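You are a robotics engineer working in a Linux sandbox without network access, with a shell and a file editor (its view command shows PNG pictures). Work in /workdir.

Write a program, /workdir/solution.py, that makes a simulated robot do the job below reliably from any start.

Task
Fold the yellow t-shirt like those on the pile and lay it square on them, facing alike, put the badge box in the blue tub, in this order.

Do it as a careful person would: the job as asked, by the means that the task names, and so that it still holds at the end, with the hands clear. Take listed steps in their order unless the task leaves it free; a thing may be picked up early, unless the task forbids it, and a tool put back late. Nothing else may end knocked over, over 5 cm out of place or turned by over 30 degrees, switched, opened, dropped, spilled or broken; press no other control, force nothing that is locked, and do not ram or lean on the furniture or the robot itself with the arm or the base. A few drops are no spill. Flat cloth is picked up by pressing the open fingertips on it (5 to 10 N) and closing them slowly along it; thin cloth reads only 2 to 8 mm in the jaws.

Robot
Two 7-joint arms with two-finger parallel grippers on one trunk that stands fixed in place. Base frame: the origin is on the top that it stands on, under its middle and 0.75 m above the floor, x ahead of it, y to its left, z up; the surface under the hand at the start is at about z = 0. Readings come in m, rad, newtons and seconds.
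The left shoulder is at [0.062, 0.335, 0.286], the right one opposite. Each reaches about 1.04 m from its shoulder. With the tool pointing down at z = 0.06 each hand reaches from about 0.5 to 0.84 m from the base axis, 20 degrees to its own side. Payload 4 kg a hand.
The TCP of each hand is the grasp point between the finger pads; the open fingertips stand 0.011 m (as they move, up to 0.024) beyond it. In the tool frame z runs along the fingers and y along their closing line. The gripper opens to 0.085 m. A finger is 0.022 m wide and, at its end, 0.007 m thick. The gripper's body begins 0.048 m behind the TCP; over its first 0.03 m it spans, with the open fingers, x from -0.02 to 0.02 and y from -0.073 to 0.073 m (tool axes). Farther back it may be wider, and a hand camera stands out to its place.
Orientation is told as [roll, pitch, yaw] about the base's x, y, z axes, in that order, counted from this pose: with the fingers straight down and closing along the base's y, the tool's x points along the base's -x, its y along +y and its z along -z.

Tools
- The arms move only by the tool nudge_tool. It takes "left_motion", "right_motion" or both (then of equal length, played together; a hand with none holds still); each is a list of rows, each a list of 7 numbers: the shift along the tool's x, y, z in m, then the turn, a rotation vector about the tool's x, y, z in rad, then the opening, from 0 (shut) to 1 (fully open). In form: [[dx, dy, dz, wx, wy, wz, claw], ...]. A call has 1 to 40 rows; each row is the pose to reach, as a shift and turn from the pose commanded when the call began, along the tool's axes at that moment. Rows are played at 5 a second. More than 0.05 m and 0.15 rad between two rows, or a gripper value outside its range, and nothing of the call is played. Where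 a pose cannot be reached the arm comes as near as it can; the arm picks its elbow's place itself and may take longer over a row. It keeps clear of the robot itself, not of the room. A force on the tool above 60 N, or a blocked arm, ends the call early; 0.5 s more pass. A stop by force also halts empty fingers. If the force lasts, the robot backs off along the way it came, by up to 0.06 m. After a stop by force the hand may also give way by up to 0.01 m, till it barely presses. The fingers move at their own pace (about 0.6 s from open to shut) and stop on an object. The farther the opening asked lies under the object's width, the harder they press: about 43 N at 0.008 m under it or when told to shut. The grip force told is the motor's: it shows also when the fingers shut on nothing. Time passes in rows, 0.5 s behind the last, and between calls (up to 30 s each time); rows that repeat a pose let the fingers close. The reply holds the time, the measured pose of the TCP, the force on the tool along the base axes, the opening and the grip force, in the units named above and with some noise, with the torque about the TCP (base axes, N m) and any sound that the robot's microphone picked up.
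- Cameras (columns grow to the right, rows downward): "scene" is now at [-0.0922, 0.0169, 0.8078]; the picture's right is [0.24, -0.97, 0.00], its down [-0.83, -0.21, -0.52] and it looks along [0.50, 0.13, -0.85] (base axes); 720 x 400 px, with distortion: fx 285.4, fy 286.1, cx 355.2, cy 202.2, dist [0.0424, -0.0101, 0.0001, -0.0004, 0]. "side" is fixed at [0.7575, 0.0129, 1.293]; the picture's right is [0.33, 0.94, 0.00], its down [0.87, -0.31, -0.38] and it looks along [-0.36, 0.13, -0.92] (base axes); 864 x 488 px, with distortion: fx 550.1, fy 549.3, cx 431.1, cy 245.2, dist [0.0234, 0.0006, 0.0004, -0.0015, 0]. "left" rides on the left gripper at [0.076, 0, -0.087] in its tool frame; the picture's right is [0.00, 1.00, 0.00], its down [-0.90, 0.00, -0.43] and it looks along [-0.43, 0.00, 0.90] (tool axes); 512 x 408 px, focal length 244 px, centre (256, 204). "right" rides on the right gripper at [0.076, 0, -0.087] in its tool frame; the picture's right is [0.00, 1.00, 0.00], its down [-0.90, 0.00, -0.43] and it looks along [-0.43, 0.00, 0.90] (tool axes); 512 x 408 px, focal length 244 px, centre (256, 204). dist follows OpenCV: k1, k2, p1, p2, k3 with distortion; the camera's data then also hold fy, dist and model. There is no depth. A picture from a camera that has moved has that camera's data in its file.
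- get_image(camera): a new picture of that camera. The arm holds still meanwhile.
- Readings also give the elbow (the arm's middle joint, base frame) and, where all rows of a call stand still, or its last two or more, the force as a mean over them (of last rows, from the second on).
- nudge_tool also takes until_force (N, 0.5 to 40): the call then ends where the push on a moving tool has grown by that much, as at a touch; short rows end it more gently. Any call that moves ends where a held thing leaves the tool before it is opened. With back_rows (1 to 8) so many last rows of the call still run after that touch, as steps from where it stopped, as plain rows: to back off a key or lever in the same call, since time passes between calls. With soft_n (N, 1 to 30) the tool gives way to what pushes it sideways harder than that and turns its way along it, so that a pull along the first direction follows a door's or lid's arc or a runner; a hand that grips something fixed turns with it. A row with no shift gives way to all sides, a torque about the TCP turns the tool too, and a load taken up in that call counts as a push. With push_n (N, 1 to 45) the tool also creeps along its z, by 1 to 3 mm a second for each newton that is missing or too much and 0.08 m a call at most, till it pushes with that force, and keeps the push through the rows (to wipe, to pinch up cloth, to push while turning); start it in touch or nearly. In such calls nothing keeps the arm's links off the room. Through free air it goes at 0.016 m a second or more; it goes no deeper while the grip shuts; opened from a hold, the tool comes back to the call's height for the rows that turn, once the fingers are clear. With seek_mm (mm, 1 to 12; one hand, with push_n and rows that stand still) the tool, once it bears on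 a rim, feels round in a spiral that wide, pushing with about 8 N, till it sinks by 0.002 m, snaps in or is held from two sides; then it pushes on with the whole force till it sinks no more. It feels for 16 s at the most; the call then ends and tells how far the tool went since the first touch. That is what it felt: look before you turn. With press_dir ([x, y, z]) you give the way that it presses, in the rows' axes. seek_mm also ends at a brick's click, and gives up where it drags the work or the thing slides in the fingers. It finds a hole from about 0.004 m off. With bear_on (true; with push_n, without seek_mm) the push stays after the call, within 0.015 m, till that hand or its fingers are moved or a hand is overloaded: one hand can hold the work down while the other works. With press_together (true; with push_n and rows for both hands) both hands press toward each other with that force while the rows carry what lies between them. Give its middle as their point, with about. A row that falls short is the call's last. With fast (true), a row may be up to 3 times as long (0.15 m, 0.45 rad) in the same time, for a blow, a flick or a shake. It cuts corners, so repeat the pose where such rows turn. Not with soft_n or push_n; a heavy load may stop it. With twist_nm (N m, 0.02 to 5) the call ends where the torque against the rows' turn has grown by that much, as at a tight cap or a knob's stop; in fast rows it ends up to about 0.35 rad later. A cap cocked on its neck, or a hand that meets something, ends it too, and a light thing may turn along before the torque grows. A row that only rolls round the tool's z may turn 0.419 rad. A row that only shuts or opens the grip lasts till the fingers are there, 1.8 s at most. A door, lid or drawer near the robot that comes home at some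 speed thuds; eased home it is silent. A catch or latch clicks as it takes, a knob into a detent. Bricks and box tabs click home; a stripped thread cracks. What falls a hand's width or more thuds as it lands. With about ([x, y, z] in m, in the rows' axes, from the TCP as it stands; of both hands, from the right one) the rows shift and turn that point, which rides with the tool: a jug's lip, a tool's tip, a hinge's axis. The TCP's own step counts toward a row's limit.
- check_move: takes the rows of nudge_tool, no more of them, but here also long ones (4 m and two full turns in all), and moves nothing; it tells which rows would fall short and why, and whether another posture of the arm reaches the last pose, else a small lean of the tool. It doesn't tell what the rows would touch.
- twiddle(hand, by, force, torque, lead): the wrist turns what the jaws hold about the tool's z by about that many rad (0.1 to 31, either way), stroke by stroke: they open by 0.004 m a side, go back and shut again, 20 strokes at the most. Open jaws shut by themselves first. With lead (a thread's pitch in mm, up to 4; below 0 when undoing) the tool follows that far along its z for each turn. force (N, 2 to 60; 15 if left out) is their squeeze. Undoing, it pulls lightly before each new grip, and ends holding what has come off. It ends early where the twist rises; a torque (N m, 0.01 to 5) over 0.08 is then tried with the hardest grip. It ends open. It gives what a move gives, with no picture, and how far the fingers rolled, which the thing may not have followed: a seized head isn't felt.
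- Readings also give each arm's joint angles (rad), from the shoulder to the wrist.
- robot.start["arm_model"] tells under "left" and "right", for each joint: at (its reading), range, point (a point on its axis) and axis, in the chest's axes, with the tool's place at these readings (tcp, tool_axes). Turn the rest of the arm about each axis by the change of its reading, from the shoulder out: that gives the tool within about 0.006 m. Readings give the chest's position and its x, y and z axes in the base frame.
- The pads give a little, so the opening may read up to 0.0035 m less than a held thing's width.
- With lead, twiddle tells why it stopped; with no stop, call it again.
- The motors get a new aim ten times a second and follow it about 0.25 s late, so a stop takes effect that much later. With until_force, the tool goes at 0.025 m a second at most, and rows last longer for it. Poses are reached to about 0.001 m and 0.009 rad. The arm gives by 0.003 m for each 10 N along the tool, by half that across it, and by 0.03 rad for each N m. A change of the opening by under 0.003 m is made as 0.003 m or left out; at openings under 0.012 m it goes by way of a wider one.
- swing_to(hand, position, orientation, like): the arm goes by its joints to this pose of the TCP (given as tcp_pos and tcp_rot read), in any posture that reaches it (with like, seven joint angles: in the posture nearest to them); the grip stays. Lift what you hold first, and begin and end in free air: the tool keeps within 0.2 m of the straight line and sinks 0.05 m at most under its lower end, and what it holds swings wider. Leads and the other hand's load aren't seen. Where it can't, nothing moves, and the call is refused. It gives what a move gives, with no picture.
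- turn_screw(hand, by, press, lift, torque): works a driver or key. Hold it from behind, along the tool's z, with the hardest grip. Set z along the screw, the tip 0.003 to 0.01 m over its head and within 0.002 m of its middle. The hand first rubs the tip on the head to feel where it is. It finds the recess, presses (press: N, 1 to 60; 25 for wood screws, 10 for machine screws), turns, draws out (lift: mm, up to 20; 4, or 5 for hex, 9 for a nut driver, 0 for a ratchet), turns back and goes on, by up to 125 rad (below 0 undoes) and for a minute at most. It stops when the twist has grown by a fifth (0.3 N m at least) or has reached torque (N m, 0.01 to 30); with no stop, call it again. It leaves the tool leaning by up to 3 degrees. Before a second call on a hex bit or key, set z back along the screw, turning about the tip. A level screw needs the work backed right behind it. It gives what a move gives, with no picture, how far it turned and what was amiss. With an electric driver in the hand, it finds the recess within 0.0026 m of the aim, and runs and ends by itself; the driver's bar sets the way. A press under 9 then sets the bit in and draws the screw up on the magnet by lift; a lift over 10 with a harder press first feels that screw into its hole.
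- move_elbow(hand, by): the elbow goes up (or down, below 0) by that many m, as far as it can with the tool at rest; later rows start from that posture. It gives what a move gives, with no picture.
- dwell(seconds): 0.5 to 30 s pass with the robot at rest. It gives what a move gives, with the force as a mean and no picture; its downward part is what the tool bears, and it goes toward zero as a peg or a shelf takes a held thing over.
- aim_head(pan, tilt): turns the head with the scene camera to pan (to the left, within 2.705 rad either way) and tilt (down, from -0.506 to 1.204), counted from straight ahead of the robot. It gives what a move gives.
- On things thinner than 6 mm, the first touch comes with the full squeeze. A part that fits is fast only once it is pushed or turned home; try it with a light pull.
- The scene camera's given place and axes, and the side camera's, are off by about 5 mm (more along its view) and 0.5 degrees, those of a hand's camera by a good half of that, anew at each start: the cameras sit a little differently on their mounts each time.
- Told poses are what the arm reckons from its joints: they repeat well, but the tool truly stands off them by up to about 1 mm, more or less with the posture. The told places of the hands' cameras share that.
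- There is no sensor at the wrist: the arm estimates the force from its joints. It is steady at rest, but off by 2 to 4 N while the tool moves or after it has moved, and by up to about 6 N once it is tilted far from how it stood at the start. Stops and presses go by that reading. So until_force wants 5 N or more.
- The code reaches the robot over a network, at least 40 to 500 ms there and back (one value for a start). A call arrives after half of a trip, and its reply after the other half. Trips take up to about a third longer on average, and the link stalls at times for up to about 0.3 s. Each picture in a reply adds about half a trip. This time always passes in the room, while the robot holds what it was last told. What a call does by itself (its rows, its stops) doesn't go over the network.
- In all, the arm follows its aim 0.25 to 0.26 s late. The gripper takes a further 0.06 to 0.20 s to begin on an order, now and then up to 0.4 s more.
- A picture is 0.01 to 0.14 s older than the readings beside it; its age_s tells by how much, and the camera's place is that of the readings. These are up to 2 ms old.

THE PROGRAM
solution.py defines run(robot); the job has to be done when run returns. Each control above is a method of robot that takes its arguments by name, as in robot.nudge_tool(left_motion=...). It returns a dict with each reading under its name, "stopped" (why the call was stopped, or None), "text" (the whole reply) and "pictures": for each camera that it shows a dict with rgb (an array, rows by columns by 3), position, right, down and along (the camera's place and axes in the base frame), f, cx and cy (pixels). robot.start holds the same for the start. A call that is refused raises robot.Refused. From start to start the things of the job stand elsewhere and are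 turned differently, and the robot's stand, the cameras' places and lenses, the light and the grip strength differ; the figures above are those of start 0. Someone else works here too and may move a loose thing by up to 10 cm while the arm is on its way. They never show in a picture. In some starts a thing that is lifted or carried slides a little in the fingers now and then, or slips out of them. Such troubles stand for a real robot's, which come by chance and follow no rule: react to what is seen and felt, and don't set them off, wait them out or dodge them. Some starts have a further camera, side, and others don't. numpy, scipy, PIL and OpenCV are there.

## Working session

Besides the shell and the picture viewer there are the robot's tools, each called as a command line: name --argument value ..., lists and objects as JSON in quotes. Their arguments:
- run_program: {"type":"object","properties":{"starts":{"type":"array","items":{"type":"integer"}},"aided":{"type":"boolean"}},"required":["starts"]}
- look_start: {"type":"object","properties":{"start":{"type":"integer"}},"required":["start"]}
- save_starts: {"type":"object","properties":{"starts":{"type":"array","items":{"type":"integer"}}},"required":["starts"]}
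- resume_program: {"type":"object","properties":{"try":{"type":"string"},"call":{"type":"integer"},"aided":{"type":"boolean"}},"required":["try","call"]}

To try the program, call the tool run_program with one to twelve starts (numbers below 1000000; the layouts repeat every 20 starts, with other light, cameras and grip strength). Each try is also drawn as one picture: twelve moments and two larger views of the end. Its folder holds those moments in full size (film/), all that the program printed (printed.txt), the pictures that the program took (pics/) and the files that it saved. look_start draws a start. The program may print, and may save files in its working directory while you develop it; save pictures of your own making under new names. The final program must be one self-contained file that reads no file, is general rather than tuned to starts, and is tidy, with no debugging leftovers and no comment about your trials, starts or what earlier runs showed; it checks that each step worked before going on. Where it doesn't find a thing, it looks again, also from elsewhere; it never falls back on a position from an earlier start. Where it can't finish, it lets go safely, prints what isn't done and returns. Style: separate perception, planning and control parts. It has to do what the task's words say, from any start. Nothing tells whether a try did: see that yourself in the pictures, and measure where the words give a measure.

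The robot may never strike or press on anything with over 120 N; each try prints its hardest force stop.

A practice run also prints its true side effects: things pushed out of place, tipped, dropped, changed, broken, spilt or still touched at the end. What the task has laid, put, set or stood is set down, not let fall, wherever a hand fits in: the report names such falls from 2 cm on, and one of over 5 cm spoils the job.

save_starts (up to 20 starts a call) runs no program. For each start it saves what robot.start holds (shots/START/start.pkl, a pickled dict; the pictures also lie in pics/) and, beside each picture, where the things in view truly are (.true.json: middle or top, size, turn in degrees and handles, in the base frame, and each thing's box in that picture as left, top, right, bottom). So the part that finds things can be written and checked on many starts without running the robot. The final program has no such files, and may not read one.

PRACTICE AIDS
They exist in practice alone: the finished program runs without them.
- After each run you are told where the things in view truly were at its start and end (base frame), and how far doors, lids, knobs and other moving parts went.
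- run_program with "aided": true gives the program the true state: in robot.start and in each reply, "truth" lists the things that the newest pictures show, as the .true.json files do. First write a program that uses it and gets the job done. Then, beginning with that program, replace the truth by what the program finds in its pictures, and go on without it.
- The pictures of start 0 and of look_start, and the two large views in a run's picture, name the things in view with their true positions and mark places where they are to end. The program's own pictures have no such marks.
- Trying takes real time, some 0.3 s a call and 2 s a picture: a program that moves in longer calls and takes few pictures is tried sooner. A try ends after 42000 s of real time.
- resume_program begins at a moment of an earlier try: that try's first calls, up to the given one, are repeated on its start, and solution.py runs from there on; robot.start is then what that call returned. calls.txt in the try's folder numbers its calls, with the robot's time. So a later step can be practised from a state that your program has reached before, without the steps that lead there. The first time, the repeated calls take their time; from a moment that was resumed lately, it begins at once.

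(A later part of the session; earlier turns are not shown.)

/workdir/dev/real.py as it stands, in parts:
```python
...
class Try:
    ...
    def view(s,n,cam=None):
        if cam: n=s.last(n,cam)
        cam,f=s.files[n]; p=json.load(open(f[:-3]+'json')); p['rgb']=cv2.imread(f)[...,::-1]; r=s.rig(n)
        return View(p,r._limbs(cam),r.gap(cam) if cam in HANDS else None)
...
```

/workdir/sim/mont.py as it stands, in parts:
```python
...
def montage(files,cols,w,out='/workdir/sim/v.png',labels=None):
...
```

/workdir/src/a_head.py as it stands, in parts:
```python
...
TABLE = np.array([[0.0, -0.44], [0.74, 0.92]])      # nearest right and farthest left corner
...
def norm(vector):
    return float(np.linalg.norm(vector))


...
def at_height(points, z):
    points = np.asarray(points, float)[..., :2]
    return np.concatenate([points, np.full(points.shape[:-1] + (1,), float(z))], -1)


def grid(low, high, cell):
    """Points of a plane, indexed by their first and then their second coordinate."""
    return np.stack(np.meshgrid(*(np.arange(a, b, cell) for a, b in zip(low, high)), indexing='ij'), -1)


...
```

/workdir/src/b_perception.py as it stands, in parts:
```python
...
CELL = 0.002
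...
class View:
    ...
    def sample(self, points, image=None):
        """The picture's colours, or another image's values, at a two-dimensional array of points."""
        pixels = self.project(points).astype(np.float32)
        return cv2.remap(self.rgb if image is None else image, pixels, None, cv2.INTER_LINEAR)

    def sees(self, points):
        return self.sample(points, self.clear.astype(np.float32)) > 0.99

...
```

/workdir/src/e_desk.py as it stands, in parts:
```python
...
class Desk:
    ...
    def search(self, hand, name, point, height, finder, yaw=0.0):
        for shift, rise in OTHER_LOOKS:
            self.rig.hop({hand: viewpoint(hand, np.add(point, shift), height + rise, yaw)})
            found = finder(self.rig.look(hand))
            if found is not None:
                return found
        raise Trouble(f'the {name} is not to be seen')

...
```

View /workdir/sim/v1.png

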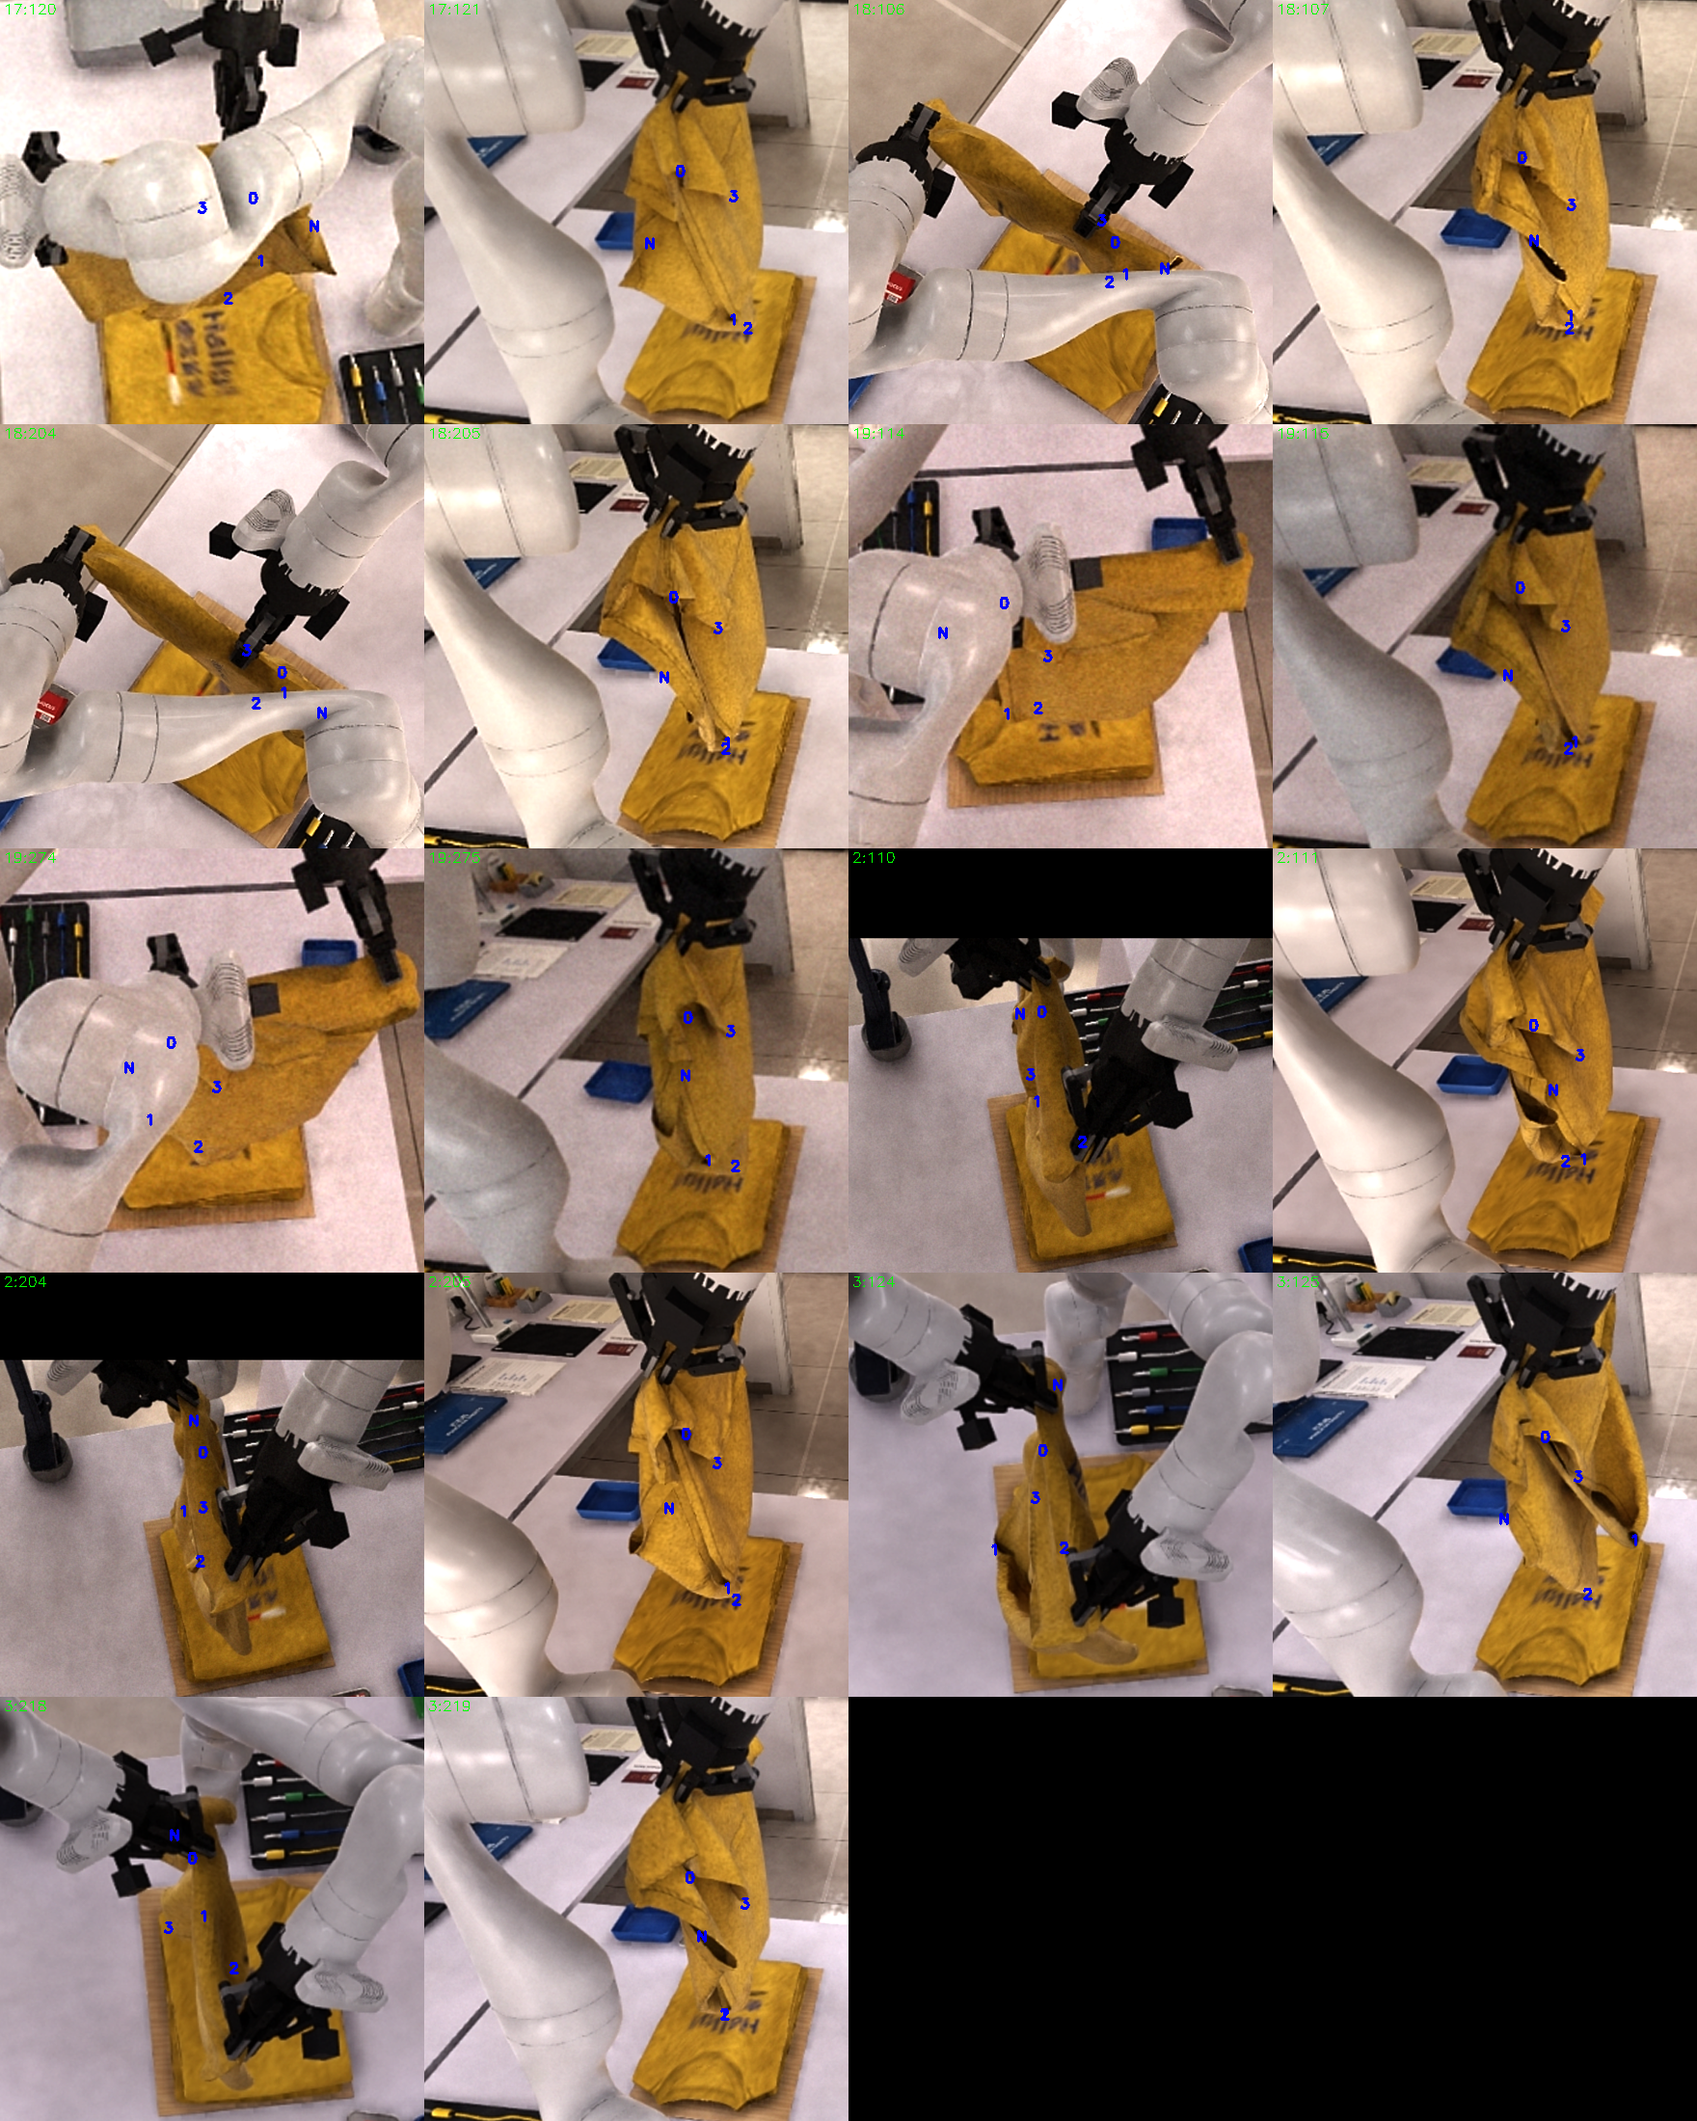

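View /workdir/sim/v.png

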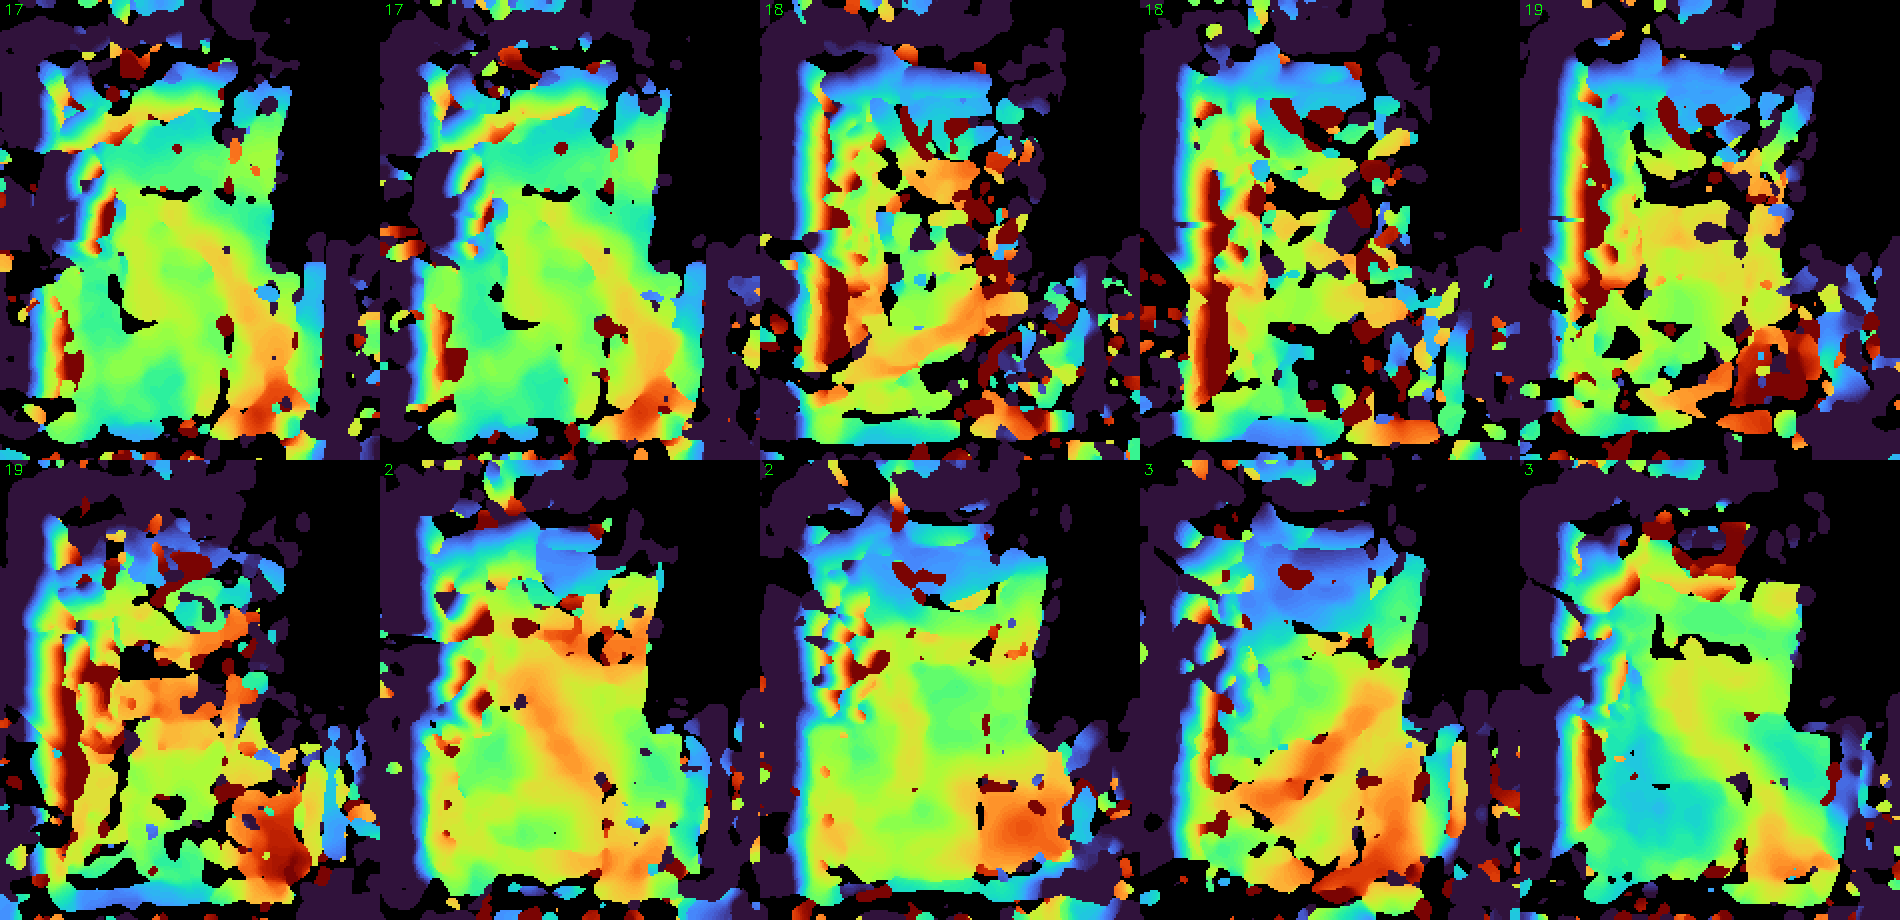

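```bash
cd /workdir && python3 dev/an1.py 012 12,13,14,15,16 | cut -c1-200 | awk '/==/||/halved/||/\] \[/' | grep -v "0\.1[45][0-9]\] \[0.17" | head -40; diff old/v10/f_shirt.py src/f_shirt.py | grep -n -i 'creep\|COLLAR_Y\|HEM_GRIP\|FOLD_GRIP' | head -20; python3 dev/pick.py 013 4 460 'is_halved-1:right' 'is_halved#1-1:right'; cp sim/v.png sim/v1.png;  python3 dev/pick.py 013@17,18,19,3 4 460 'SQUARE+0:left' 'SQUARE+1:left' 'SQUARE#1+0:left' 'SQUARE#1+1:left'
```

```text
== 12 place [ 0.465 -0.177] -2.3
  halved: corners  [[0.246, 0.056], [-0.196, 0.053], [-0.271, 0.175], [0.228, 0.135]] neck [-0.003  0.007]
   100 w 0.0051 0.0059 g 37.8 8.8 [0.146 0.325] [0.147 0.081] 
   104 [[0.097, 0.074, 0.5], [0.184, 0.126, 0.233], [0.056, 0.145, 0.105], [0.096, 0.154, 0.463], [0.082, 0.01, 0.458]] hands [0.087 0.327 0.592] [0.085 0.078 0.59 ]
   109 [[0.039, 0.074, 0.054], [0.076, 0.134, 0.052], [0.045, 0.144, 0.046], [-0.041, 0.149, 0.061], [-0.001, 0.004, 0.047]] hands [0.123 0.325 0.067] [0.125 0.081 0.067]
   111 [[0.038, 0.075, 0.052], [0.076, 0.134, 0.052], [0.045, 0.144, 0.046], [-0.042, 0.149, 0.061], [-0.002, 0.004, 0.047]] hands [0.187 0.325 0.157] [0.188 0.08  0.157]
== 13 place [ 0.47  -0.181] -1.9
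  halved: corners  [[0.251, 0.055], [-0.233, 0.023], [-0.232, 0.162], [0.279, 0.161]] neck [-0.003  0.014]
   104 w 0.0043 0.0049 g 8.0 10.1 [0.149 0.327] [0.151 0.084] 
   108 [[0.019, 0.355, 0.253], [0.122, 0.279, 0.073], [0.081, 0.141, 0.101], [0.098, 0.147, 0.398], [0.065, 0.013, 0.459]] hands [0.088 0.325 0.592] [0.084 0.079 0.587]
   113 [[-0.094, 0.338, 0.047], [0.132, 0.28, 0.046], [0.088, 0.139, 0.046], [-0.059, 0.14, 0.056], [0.005, 0.006, 0.047]] hands [0.123 0.327 0.067] [0.125 0.082 0.067]
   115 [[-0.094, 0.34, 0.047], [0.132, 0.28, 0.046], [0.088, 0.139, 0.046], [-0.06, 0.14, 0.056], [0.004, 0.006, 0.047]] hands [0.186 0.326 0.157] [0.189 0.082 0.158]
== 14 place [ 0.464 -0.19 ] -1.9
  halved: corners  [[0.255, 0.092], [-0.182, 0.047], [-0.243, 0.204], [0.25, 0.145]] neck [0.002 0.018]
   98 w 0.0044 0.0071 g 30.4 11.6 [0.147 0.324] [0.147 0.079] 
   102 [[0.111, 0.084, 0.465], [0.089, 0.031, 0.246], [0.072, 0.141, 0.107], [0.113, 0.176, 0.41], [0.072, 0.014, 0.466]] hands [0.093 0.321 0.59 ] [0.088 0.077 0.583]
   107 [[0.01, 0.075, 0.05], [-0.06, 0.034, 0.047], [0.07, 0.135, 0.046], [-0.043, 0.162, 0.063], [0.008, 0.013, 0.049]] hands [0.121 0.323 0.066] [0.124 0.08  0.068]
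   109 [[0.01, 0.074, 0.05], [-0.06, 0.034, 0.047], [0.07, 0.135, 0.046], [-0.044, 0.162, 0.062], [0.005, 0.013, 0.047]] hands [0.184 0.324 0.157] [0.187 0.08  0.157]
== 15 place [ 0.451 -0.178] -3.2
  halved: corners  [[0.26, 0.057], [-0.195, 0.05], [-0.204, 0.169], [0.264, 0.188]] neck [0.001 0.017]
   100 w 0.0065 0.0079 g 11.0 16.6 [0.149 0.333] [0.147 0.097] 
   104 [[0.094, 0.059, 0.483], [0.082, 0.031, 0.222], [0.057, 0.139, 0.109], [0.107, 0.176, 0.407], [0.072, 0.014, 0.464]] hands [0.088 0.33  0.591] [0.087 0.095 0.588]
   109 [[0.03, 0.053, 0.047], [-0.033, 0.034, 0.047], [0.051, 0.14, 0.046], [-0.049, 0.162, 0.069], [0.002, 0.014, 0.047]] hands [0.121 0.331 0.066] [0.123 0.096 0.066]
   111 [[0.029, 0.053, 0.047], [-0.033, 0.034, 0.047], [0.051, 0.14, 0.046], [-0.05, 0.162, 0.069], [0.0, 0.014, 0.047]] hands [0.183 0.331 0.157] [0.187 0.096 0.156]
== 16 place [ 0.476 -0.177] -0.7
  halved: corners  [[0.236, 0.055], [-0.232, 0.041], [-0.249, 0.155], [0.274, 0.149]] neck [-0.004  0.005]
   106 w 0.0048 0.0044 g 40.7 40.7 [0.149 0.331] [0.147 0.091] 
   110 [[0.103, 0.078, 0.498], [0.143, 0.118, 0.208], [0.051, 0.124, 0.105], [0.113, 0.15, 0.413], [0.082, 0.011, 0.458]] hands [0.087 0.329 0.588] [0.085 0.091 0.586]
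   115 [[0.045, 0.081, 0.054], [0.034, 0.098, 0.055], [0.053, 0.122, 0.046], [-0.049, 0.138, 0.058], [0.006, 0.004, 0.047]] hands [0.124 0.332 0.065] [0.125 0.092 0.065]
   117 [[0.044, 0.081, 0.053], [0.034, 0.098, 0.056], [0.053, 0.122, 0.046], [-0.049, 0.138, 0.058], [0.006, 0.004, 0.047]] hands [0.185 0.332 0.154] [0.188 0.092 0.155]
2:< FOLD_X, COLLAR_Y = 0.48, -0.19  # where the halved shirt's collar is laid
4:> FOLD_X, COLLAR_Y = 0.48, -0.195 # where the halved shirt's collar is laid
6:< CROSS_FOLD_CREEP = 0.015        # how far beyond the pinched line the cross fold comes to lie
7:< HEM_GRIP = 0.06                 # how far from the hem it is pinched together with the chest
11:> HEM_GRIP = 0.038                # how far from the hem it is pinched together with the chest
12:> FOLD_GRIP = 0.012               # how far from the cross fold's edge it is pinched
72:<         self.pinch(fold_line_pinches(seam_spots(cloth, place, length - CROSS_FOLD_CREEP), goal))
76:<         grips = np.array([(u, 2 * fold - SHIRT_LENGTH + HEM_GRIP), (u, fold - 0.025)])
80:>         grips = np.array([(u, hem + HEM_GRIP), (u, fold - FOLD_GRIP)])
```

View /workdir/sim/v1.png

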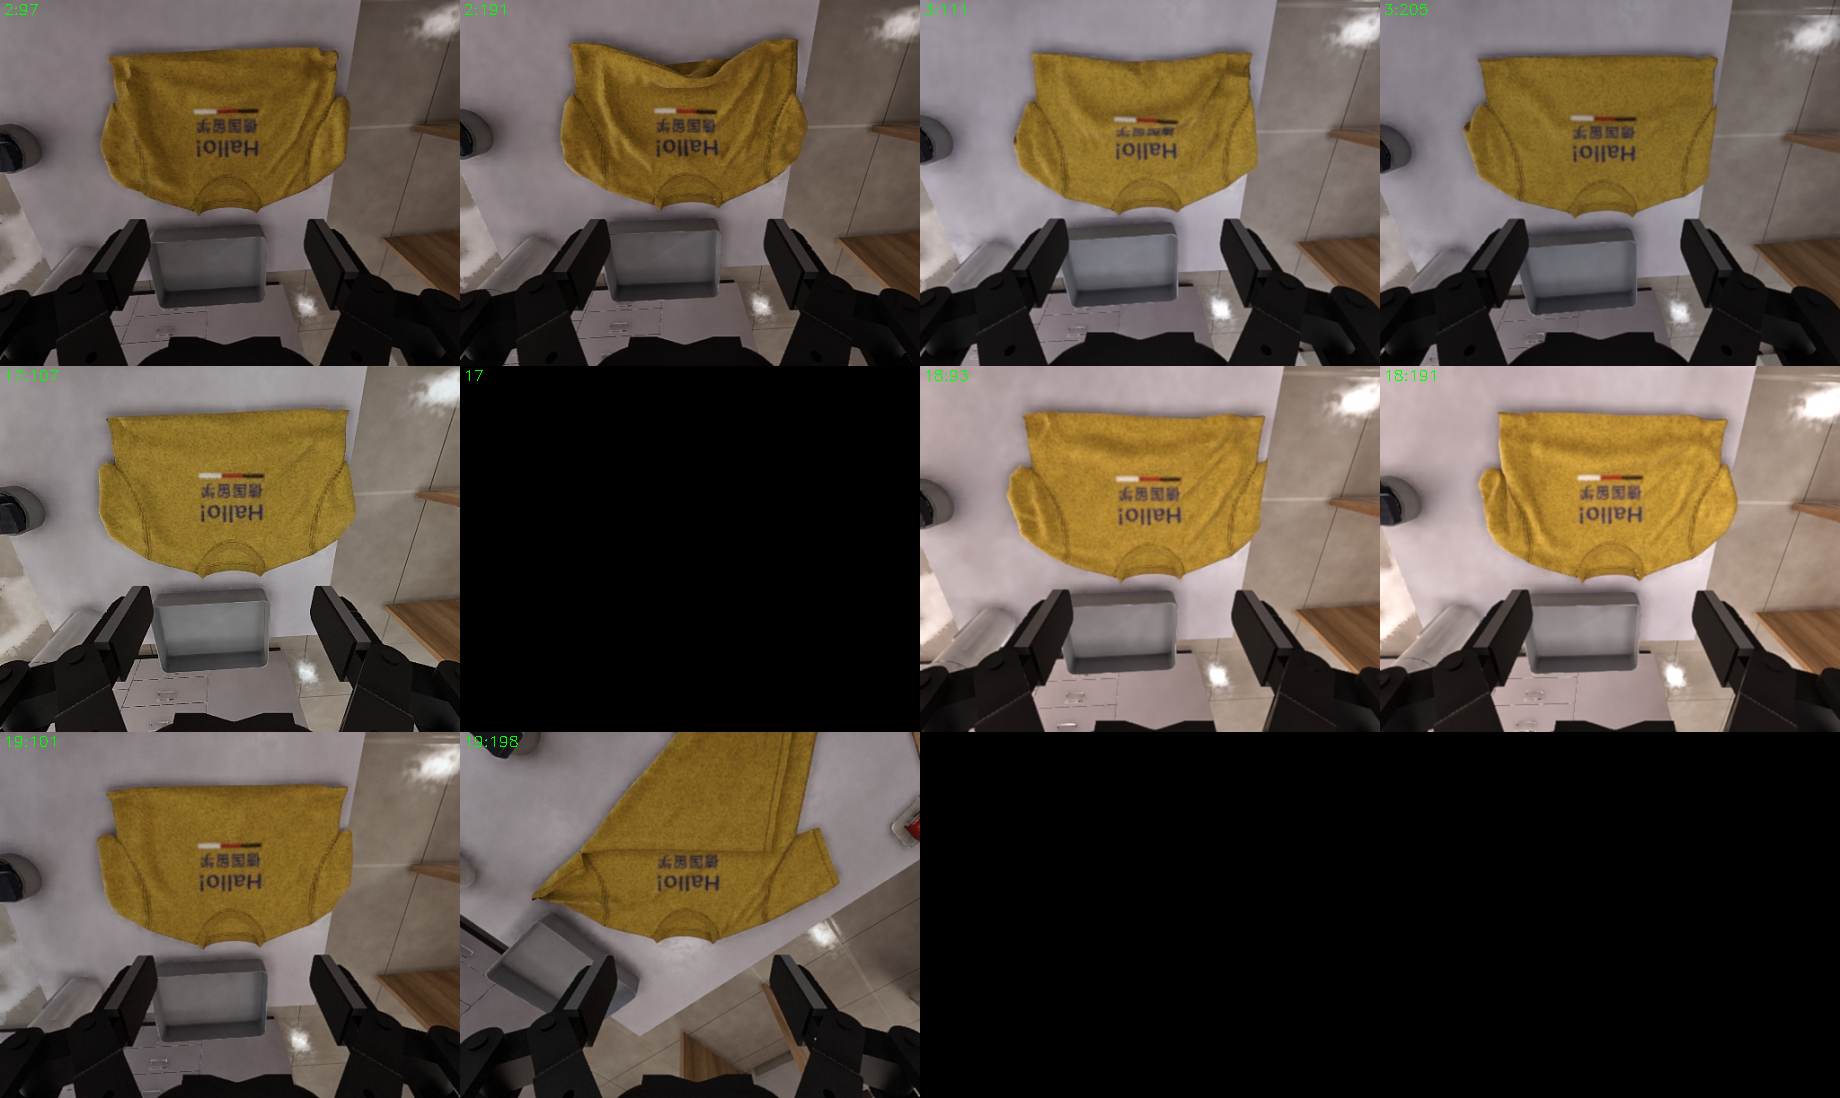

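View /workdir/runs/013_start3/film.png

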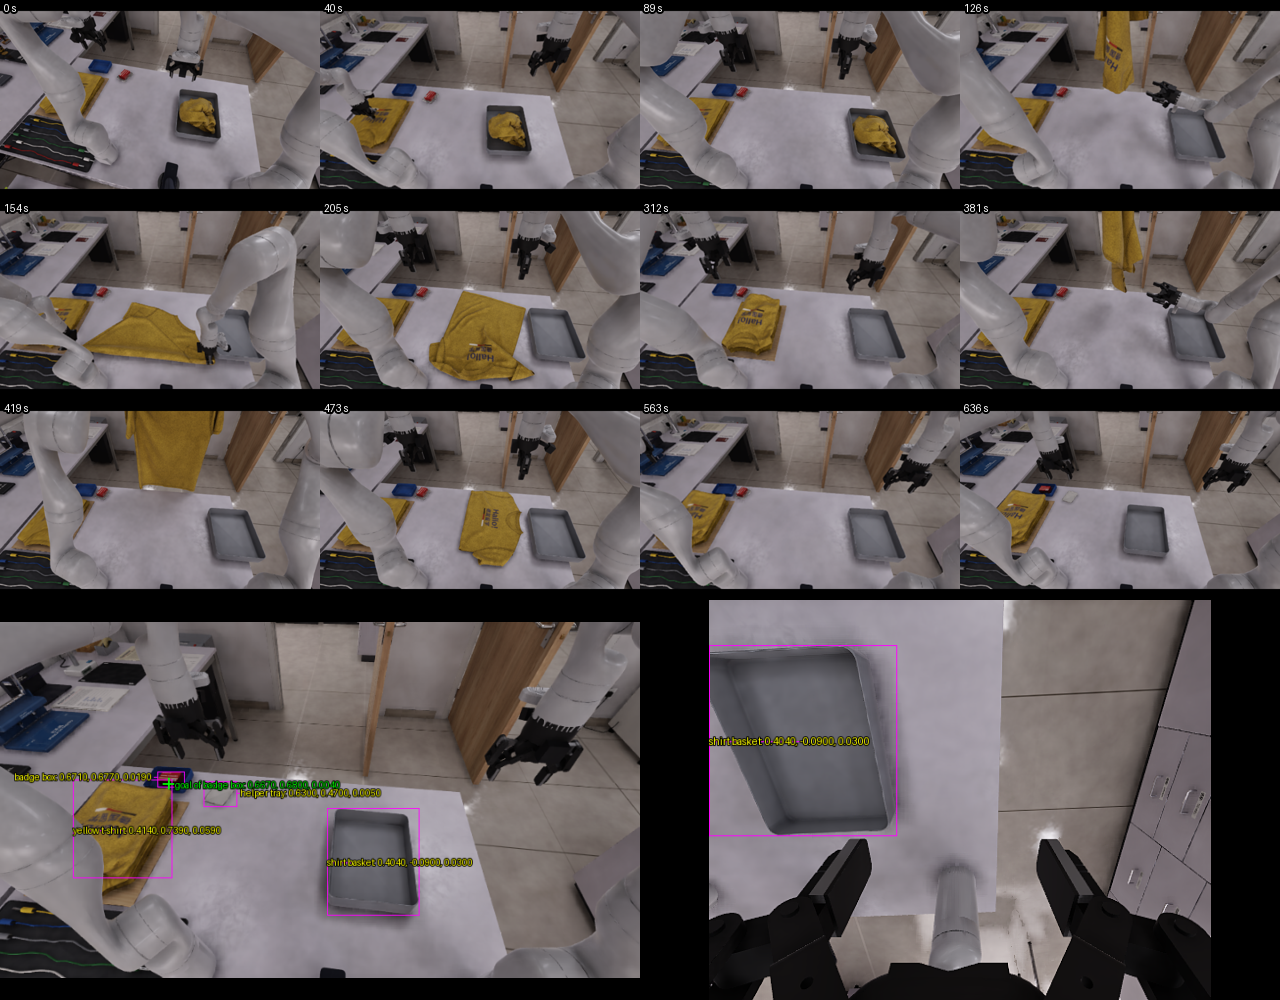

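```bash
cd /workdir && for l in 17 18 19 2 3; do echo "== $l"; grep -E 'shoulder_spots|seam_spots|stance|find_neck|find_hem' runs/013_start$l/log.txt | cut -c1-120; done; cat > dev/an9.py <<'EOF'
"""an9.py RUN lanes: table mosaics at the neck and hem surveys"""
import sys; sys.path.insert(0,'/workdir/dev')
from real import *
ims=[];labs=[]
def mosaic(views,pile):
    P=at_height(grid(*TABLE,CELL),.004); col=np.zeros(P.shape,np.float32); co=np.full(P.shape[:2],np.inf)
    for v in views:
        d=np.linalg.norm(P-v.position,axis=-1)*(1 if v.on_hand else 10); b=v.sees(P)&(d<co); col[b]=v.sample(P)[b]; co[b]=d[b]
    return np.ascontiguousarray(np.uint8(np.clip(col*1.2,0,255))[...,::-1])
for lane in map(int,sys.argv[2].split(',')):
    T=Try(sys.argv[1],lane)
    for l in T.log:
        if re.search(r'< .*(shoulder_spots|seam_spots)',l):
            n=int(re.search(r'\[(\d+)\]',l)[1]); im=mosaic([T.view(n,c) for c in('left','right','scene')],None)
            for p in np.array([float(x) for x in re.findall(r'-?\d+\.?\d*',l.split('spots')[1])]).reshape(-1,2): cv2.circle(im,tuple(np.rint((p-TABLE[0])/CELL).astype(int)[::-1].tolist()),4,(0,0,255),-1)
            ims.append(np.ascontiguousarray(im[::-1,::-1][:,130:620])); labs.append(f'{lane}:{n}')
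mont.montage(ims,4,450,labels=labs)
EOF
python3 dev/an9.py 013 17,18,19,2,3
```

```text
== 17
  find_neck 0.0054 None area 0.036
   stance [ 0.215  0.155  0.015 90.   ] 0.727
  find_neck 0.0014 P([ 0.495 -0.073] 51) area 0.210
< [75] t=142.7 shoulder_spots ([0.545 0.131],[ 0.302 -0.161])
   stance [ 0.78   0.045  0.61  90.   ] 0.38
   stance [ 0.15   0.045  0.015 90.   ] 0.38
< [89] t=176.0 find_hem P([0.038 0.057] -90)
< [89] t=176.0 seam_spots ([ 0.404 -0.171],[0.402 0.274])
   stance [  0.48   -0.22    0.416 180.   ] 0.445
   stance [  0.48    0.156   0.01  180.   ] 0.445
   stance [0.463 0.283 0.579 1.042 0.   ] 0.223
   stance [0.456 0.258 0.065 1.042 1.   ] 0.223
== 18
  find_neck 0.0052 None area 0.037
   stance [ 0.215  0.155  0.015 90.   ] 0.749
  find_neck 0.0014 P([ 0.539 -0.045] 53) area 0.228
< [61] t=107.9 shoulder_spots ([0.583 0.159],[ 0.351 -0.142])
   stance [ 0.78   0.043  0.61  90.   ] 0.378
   stance [ 0.15   0.043  0.015 90.   ] 0.378
< [75] t=138.5 find_hem P([0.038 0.082] -92)
< [75] t=138.5 seam_spots ([ 0.392 -0.167],[0.41  0.265])
   stance [  0.48   -0.22    0.414 180.   ] 0.433
   stance [  0.48    0.154   0.01  180.   ] 0.433
   stance [0.461 0.273 0.581 1.364 0.   ] 0.226
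   stance [0.454 0.244 0.066 1.364 1.   ] 0.226
   stance [ 0.215  0.155  0.015 90.   ] 0.714
  find_neck 0.0013 P([ 0.573 -0.077] 48) area 0.258
< [159] t=330.2 shoulder_spots ([0.632 0.127],[ 0.379 -0.157])
   stance [ 0.78   0.047  0.61  90.   ] 0.381
   stance [ 0.15   0.047  0.015 90.   ] 0.381
< [173] t=361.1 find_hem P([0.045 0.067] -91)
< [173] t=361.1 seam_spots ([ 0.405 -0.164],[0.415 0.239])
   stance [  0.48   -0.22    0.416 180.   ] 0.402
   stance [  0.48    0.156   0.01  180.   ] 0.402
   stance [0.455 0.276 0.581 0.    0.   ] 0.228
   stance [0.447 0.247 0.066 0.    1.   ] 0.228
== 19
  find_neck 0.0055 None area 0.037
   stance [ 0.215  0.155  0.015 90.   ] 0.715
  find_neck 0.0015 P([ 0.505 -0.039] 54) area 0.211
< [69] t=124.6 shoulder_spots ([0.546 0.165],[ 0.317 -0.138])
   stance [ 0.78   0.043  0.61  90.   ] 0.38
   stance [ 0.15   0.043  0.015 90.   ] 0.38
< [83] t=155.2 find_hem P([0.04  0.066] -89)
< [83] t=155.2 seam_spots ([ 0.408 -0.155],[0.399 0.266])
   stance [  0.48   -0.22    0.414 180.   ] 0.418
   stance [  0.48    0.154   0.01  180.   ] 0.418
   stance [0.452 0.271 0.58  1.685 0.   ] 0.227
   stance [0.445 0.242 0.065 1.685 1.   ] 0.227
   stance [ 0.215  0.155  0.015 90.   ] 0.701
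  find_neck 0.0067 None area 0.185
   stance [ 0.215  0.155  0.015 90.   ] 0.748
   stance [ 0.215  0.155  0.015 90.   ] 0.702
  find_neck 0.0018 P([ 0.441 -0.097] 46) area 0.201
< [229] t=434.0 shoulder_spots ([0.509 0.102],[ 0.271 -0.154])
   stance [ 0.78   0.062  0.61  90.   ] 0.351
   stance [ 0.15   0.062  0.015 90.   ] 0.351
< [243] t=464.6 find_hem P([0.006 0.198] -104)
< [243] t=464.6 seam_spots ([ 0.306 -0.111],[0.394 0.249])
   stance [  0.48   -0.22    0.415 180.   ] 0.373
   stance [  0.48    0.155   0.01  180.   ] 0.373
   stance [0.468 0.268 0.579 2.49  0.   ] 0.216
   stance [0.461 0.24  0.065 2.49  1.   ] 0.216
== 2
  find_neck 0.0054 None area 0.037
   stance [ 0.215  0.155  0.015 90.   ] 0.723
  find_neck 0.0014 P([ 0.496 -0.068] 51) area 0.207
< [65] t=114.3 shoulder_spots ([0.545 0.136],[ 0.301 -0.155])
   stance [ 0.78   0.042  0.61  90.   ] 0.382
   stance [ 0.15   0.042  0.015 90.   ] 0.382
< [79] t=143.4 find_hem P([0.044 0.053] -90)
< [79] t=143.4 seam_spots ([ 0.41 -0.16],[0.408 0.251])
   stance [  0.48   -0.22    0.415 180.   ] 0.408
   stance [  0.48    0.155   0.01  180.   ] 0.408
   stance [0.45  0.275 0.58  0.    0.   ] 0.227
   stance [0.442 0.249 0.066 0.    1.   ] 0.227
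   stance [ 0.215  0.155  0.015 90.   ] 0.701
  find_neck 0.0014 P([ 0.464 -0.104] 46) area 0.184
< [161] t=345.9 shoulder_spots ([0.531 0.096],[ 0.289 -0.165])
   stance [ 0.78   0.059  0.61  90.   ] 0.357
   stance [ 0.15   0.059  0.015 90.   ] 0.357
< [175] t=381.1 find_hem P([0.012 0.164] -104)
< [175] t=381.1 seam_spots ([ 0.315 -0.13 ],[0.41  0.255])
   stance [  0.48   -0.22    0.415 180.   ] 0.397
   stance [  0.48    0.155   0.01  180.   ] 0.397
   stance [0.447 0.267 0.581 1.685 0.   ] 0.23
   stance [0.44  0.239 0.066 1.685 1.   ] 0.23
== 3
  find_neck 0.0087 None area 0.037
   stance [ 0.215  0.155  0.015 90.   ] 0.727
  find_neck 0.0012 P([ 0.466 -0.092] 48) area 0.197
< [79] t=168.2 shoulder_spots ([0.528 0.109],[ 0.282 -0.161])
   stance [ 0.78   0.052  0.61  90.   ] 0.364
   stance [ 0.15   0.052  0.015 90.   ] 0.364
< [93] t=203.3 find_hem P([-0.     0.158] -103)
< [93] t=203.3 seam_spots ([ 0.306 -0.127],[0.397 0.255])
   stance [  0.48   -0.22    0.414 180.   ] 0.391
   stance [  0.48    0.154   0.01  180.   ] 0.391
   stance [0.442 0.269 0.579 1.302 0.   ] 0.234
   stance [0.435 0.244 0.065 1.302 1.   ] 0.234
   stance [ 0.215  0.155  0.015 90.   ] 0.743
  find_neck 0.0012 P([ 0.525 -0.065] 47) area 0.231
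< [173] t=401.9 shoulder_spots ([0.586 0.138],[ 0.324 -0.137])
   stance [ 0.78   0.044  0.61  90.   ] 0.38
   stance [ 0.15   0.044  0.015 90.   ] 0.38
< [187] t=430.2 find_hem P([0.039 0.041] -88)
< [187] t=430.2 seam_spots ([ 0.411 -0.165],[0.395 0.272])
   stance [  0.48   -0.22    0.414 180.   ] 0.435
   stance [  0.48    0.154   0.01  180.   ] 0.435
   stance [0.46  0.286 0.579 1.469 0.   ] 0.226
   stance [0.452 0.261 0.065 1.469 1.   ] 0.226
```

View /workdir/sim/v.png

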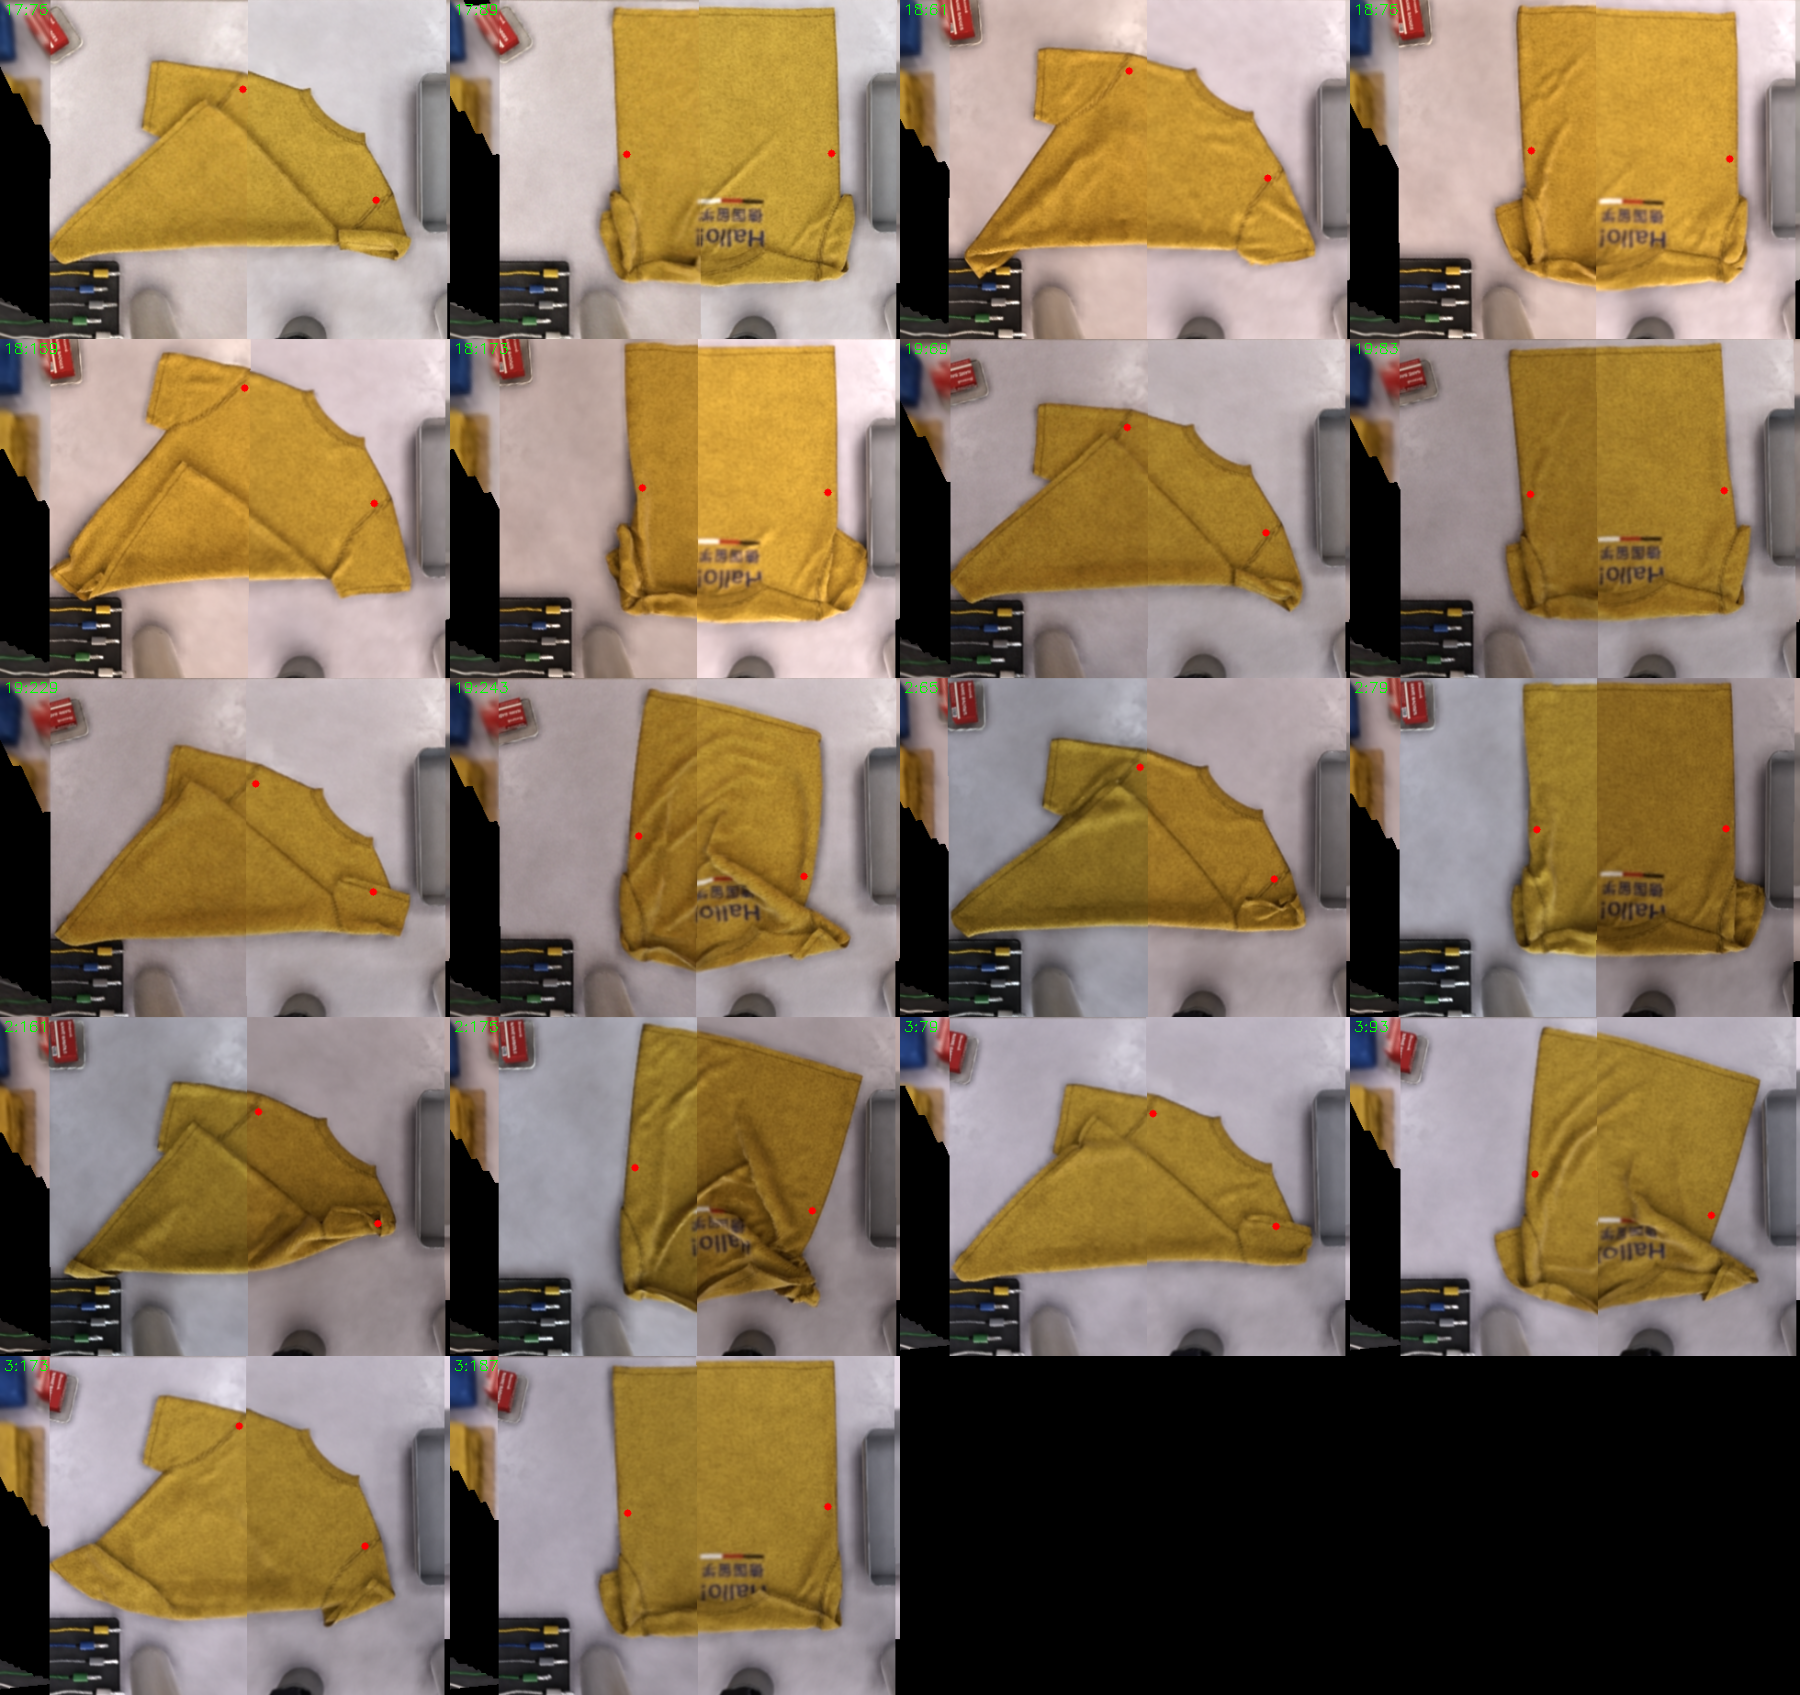

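```bash
cd /workdir && python3 dev/pick.py 013@17,19,3 4 480 'SQUARE+0:left' 'SQUARE+1:left' 'SQUARE-1:side' 'SQUARE+0:side' ; cp sim/v.png sim/v1.png; python3 dev/pick.py 013@17,18,19,2,3 5 390 '< .*lay_on_pile-1:left' '< .*lay_on_pile-1:right' 
```

```text
(no output)
```

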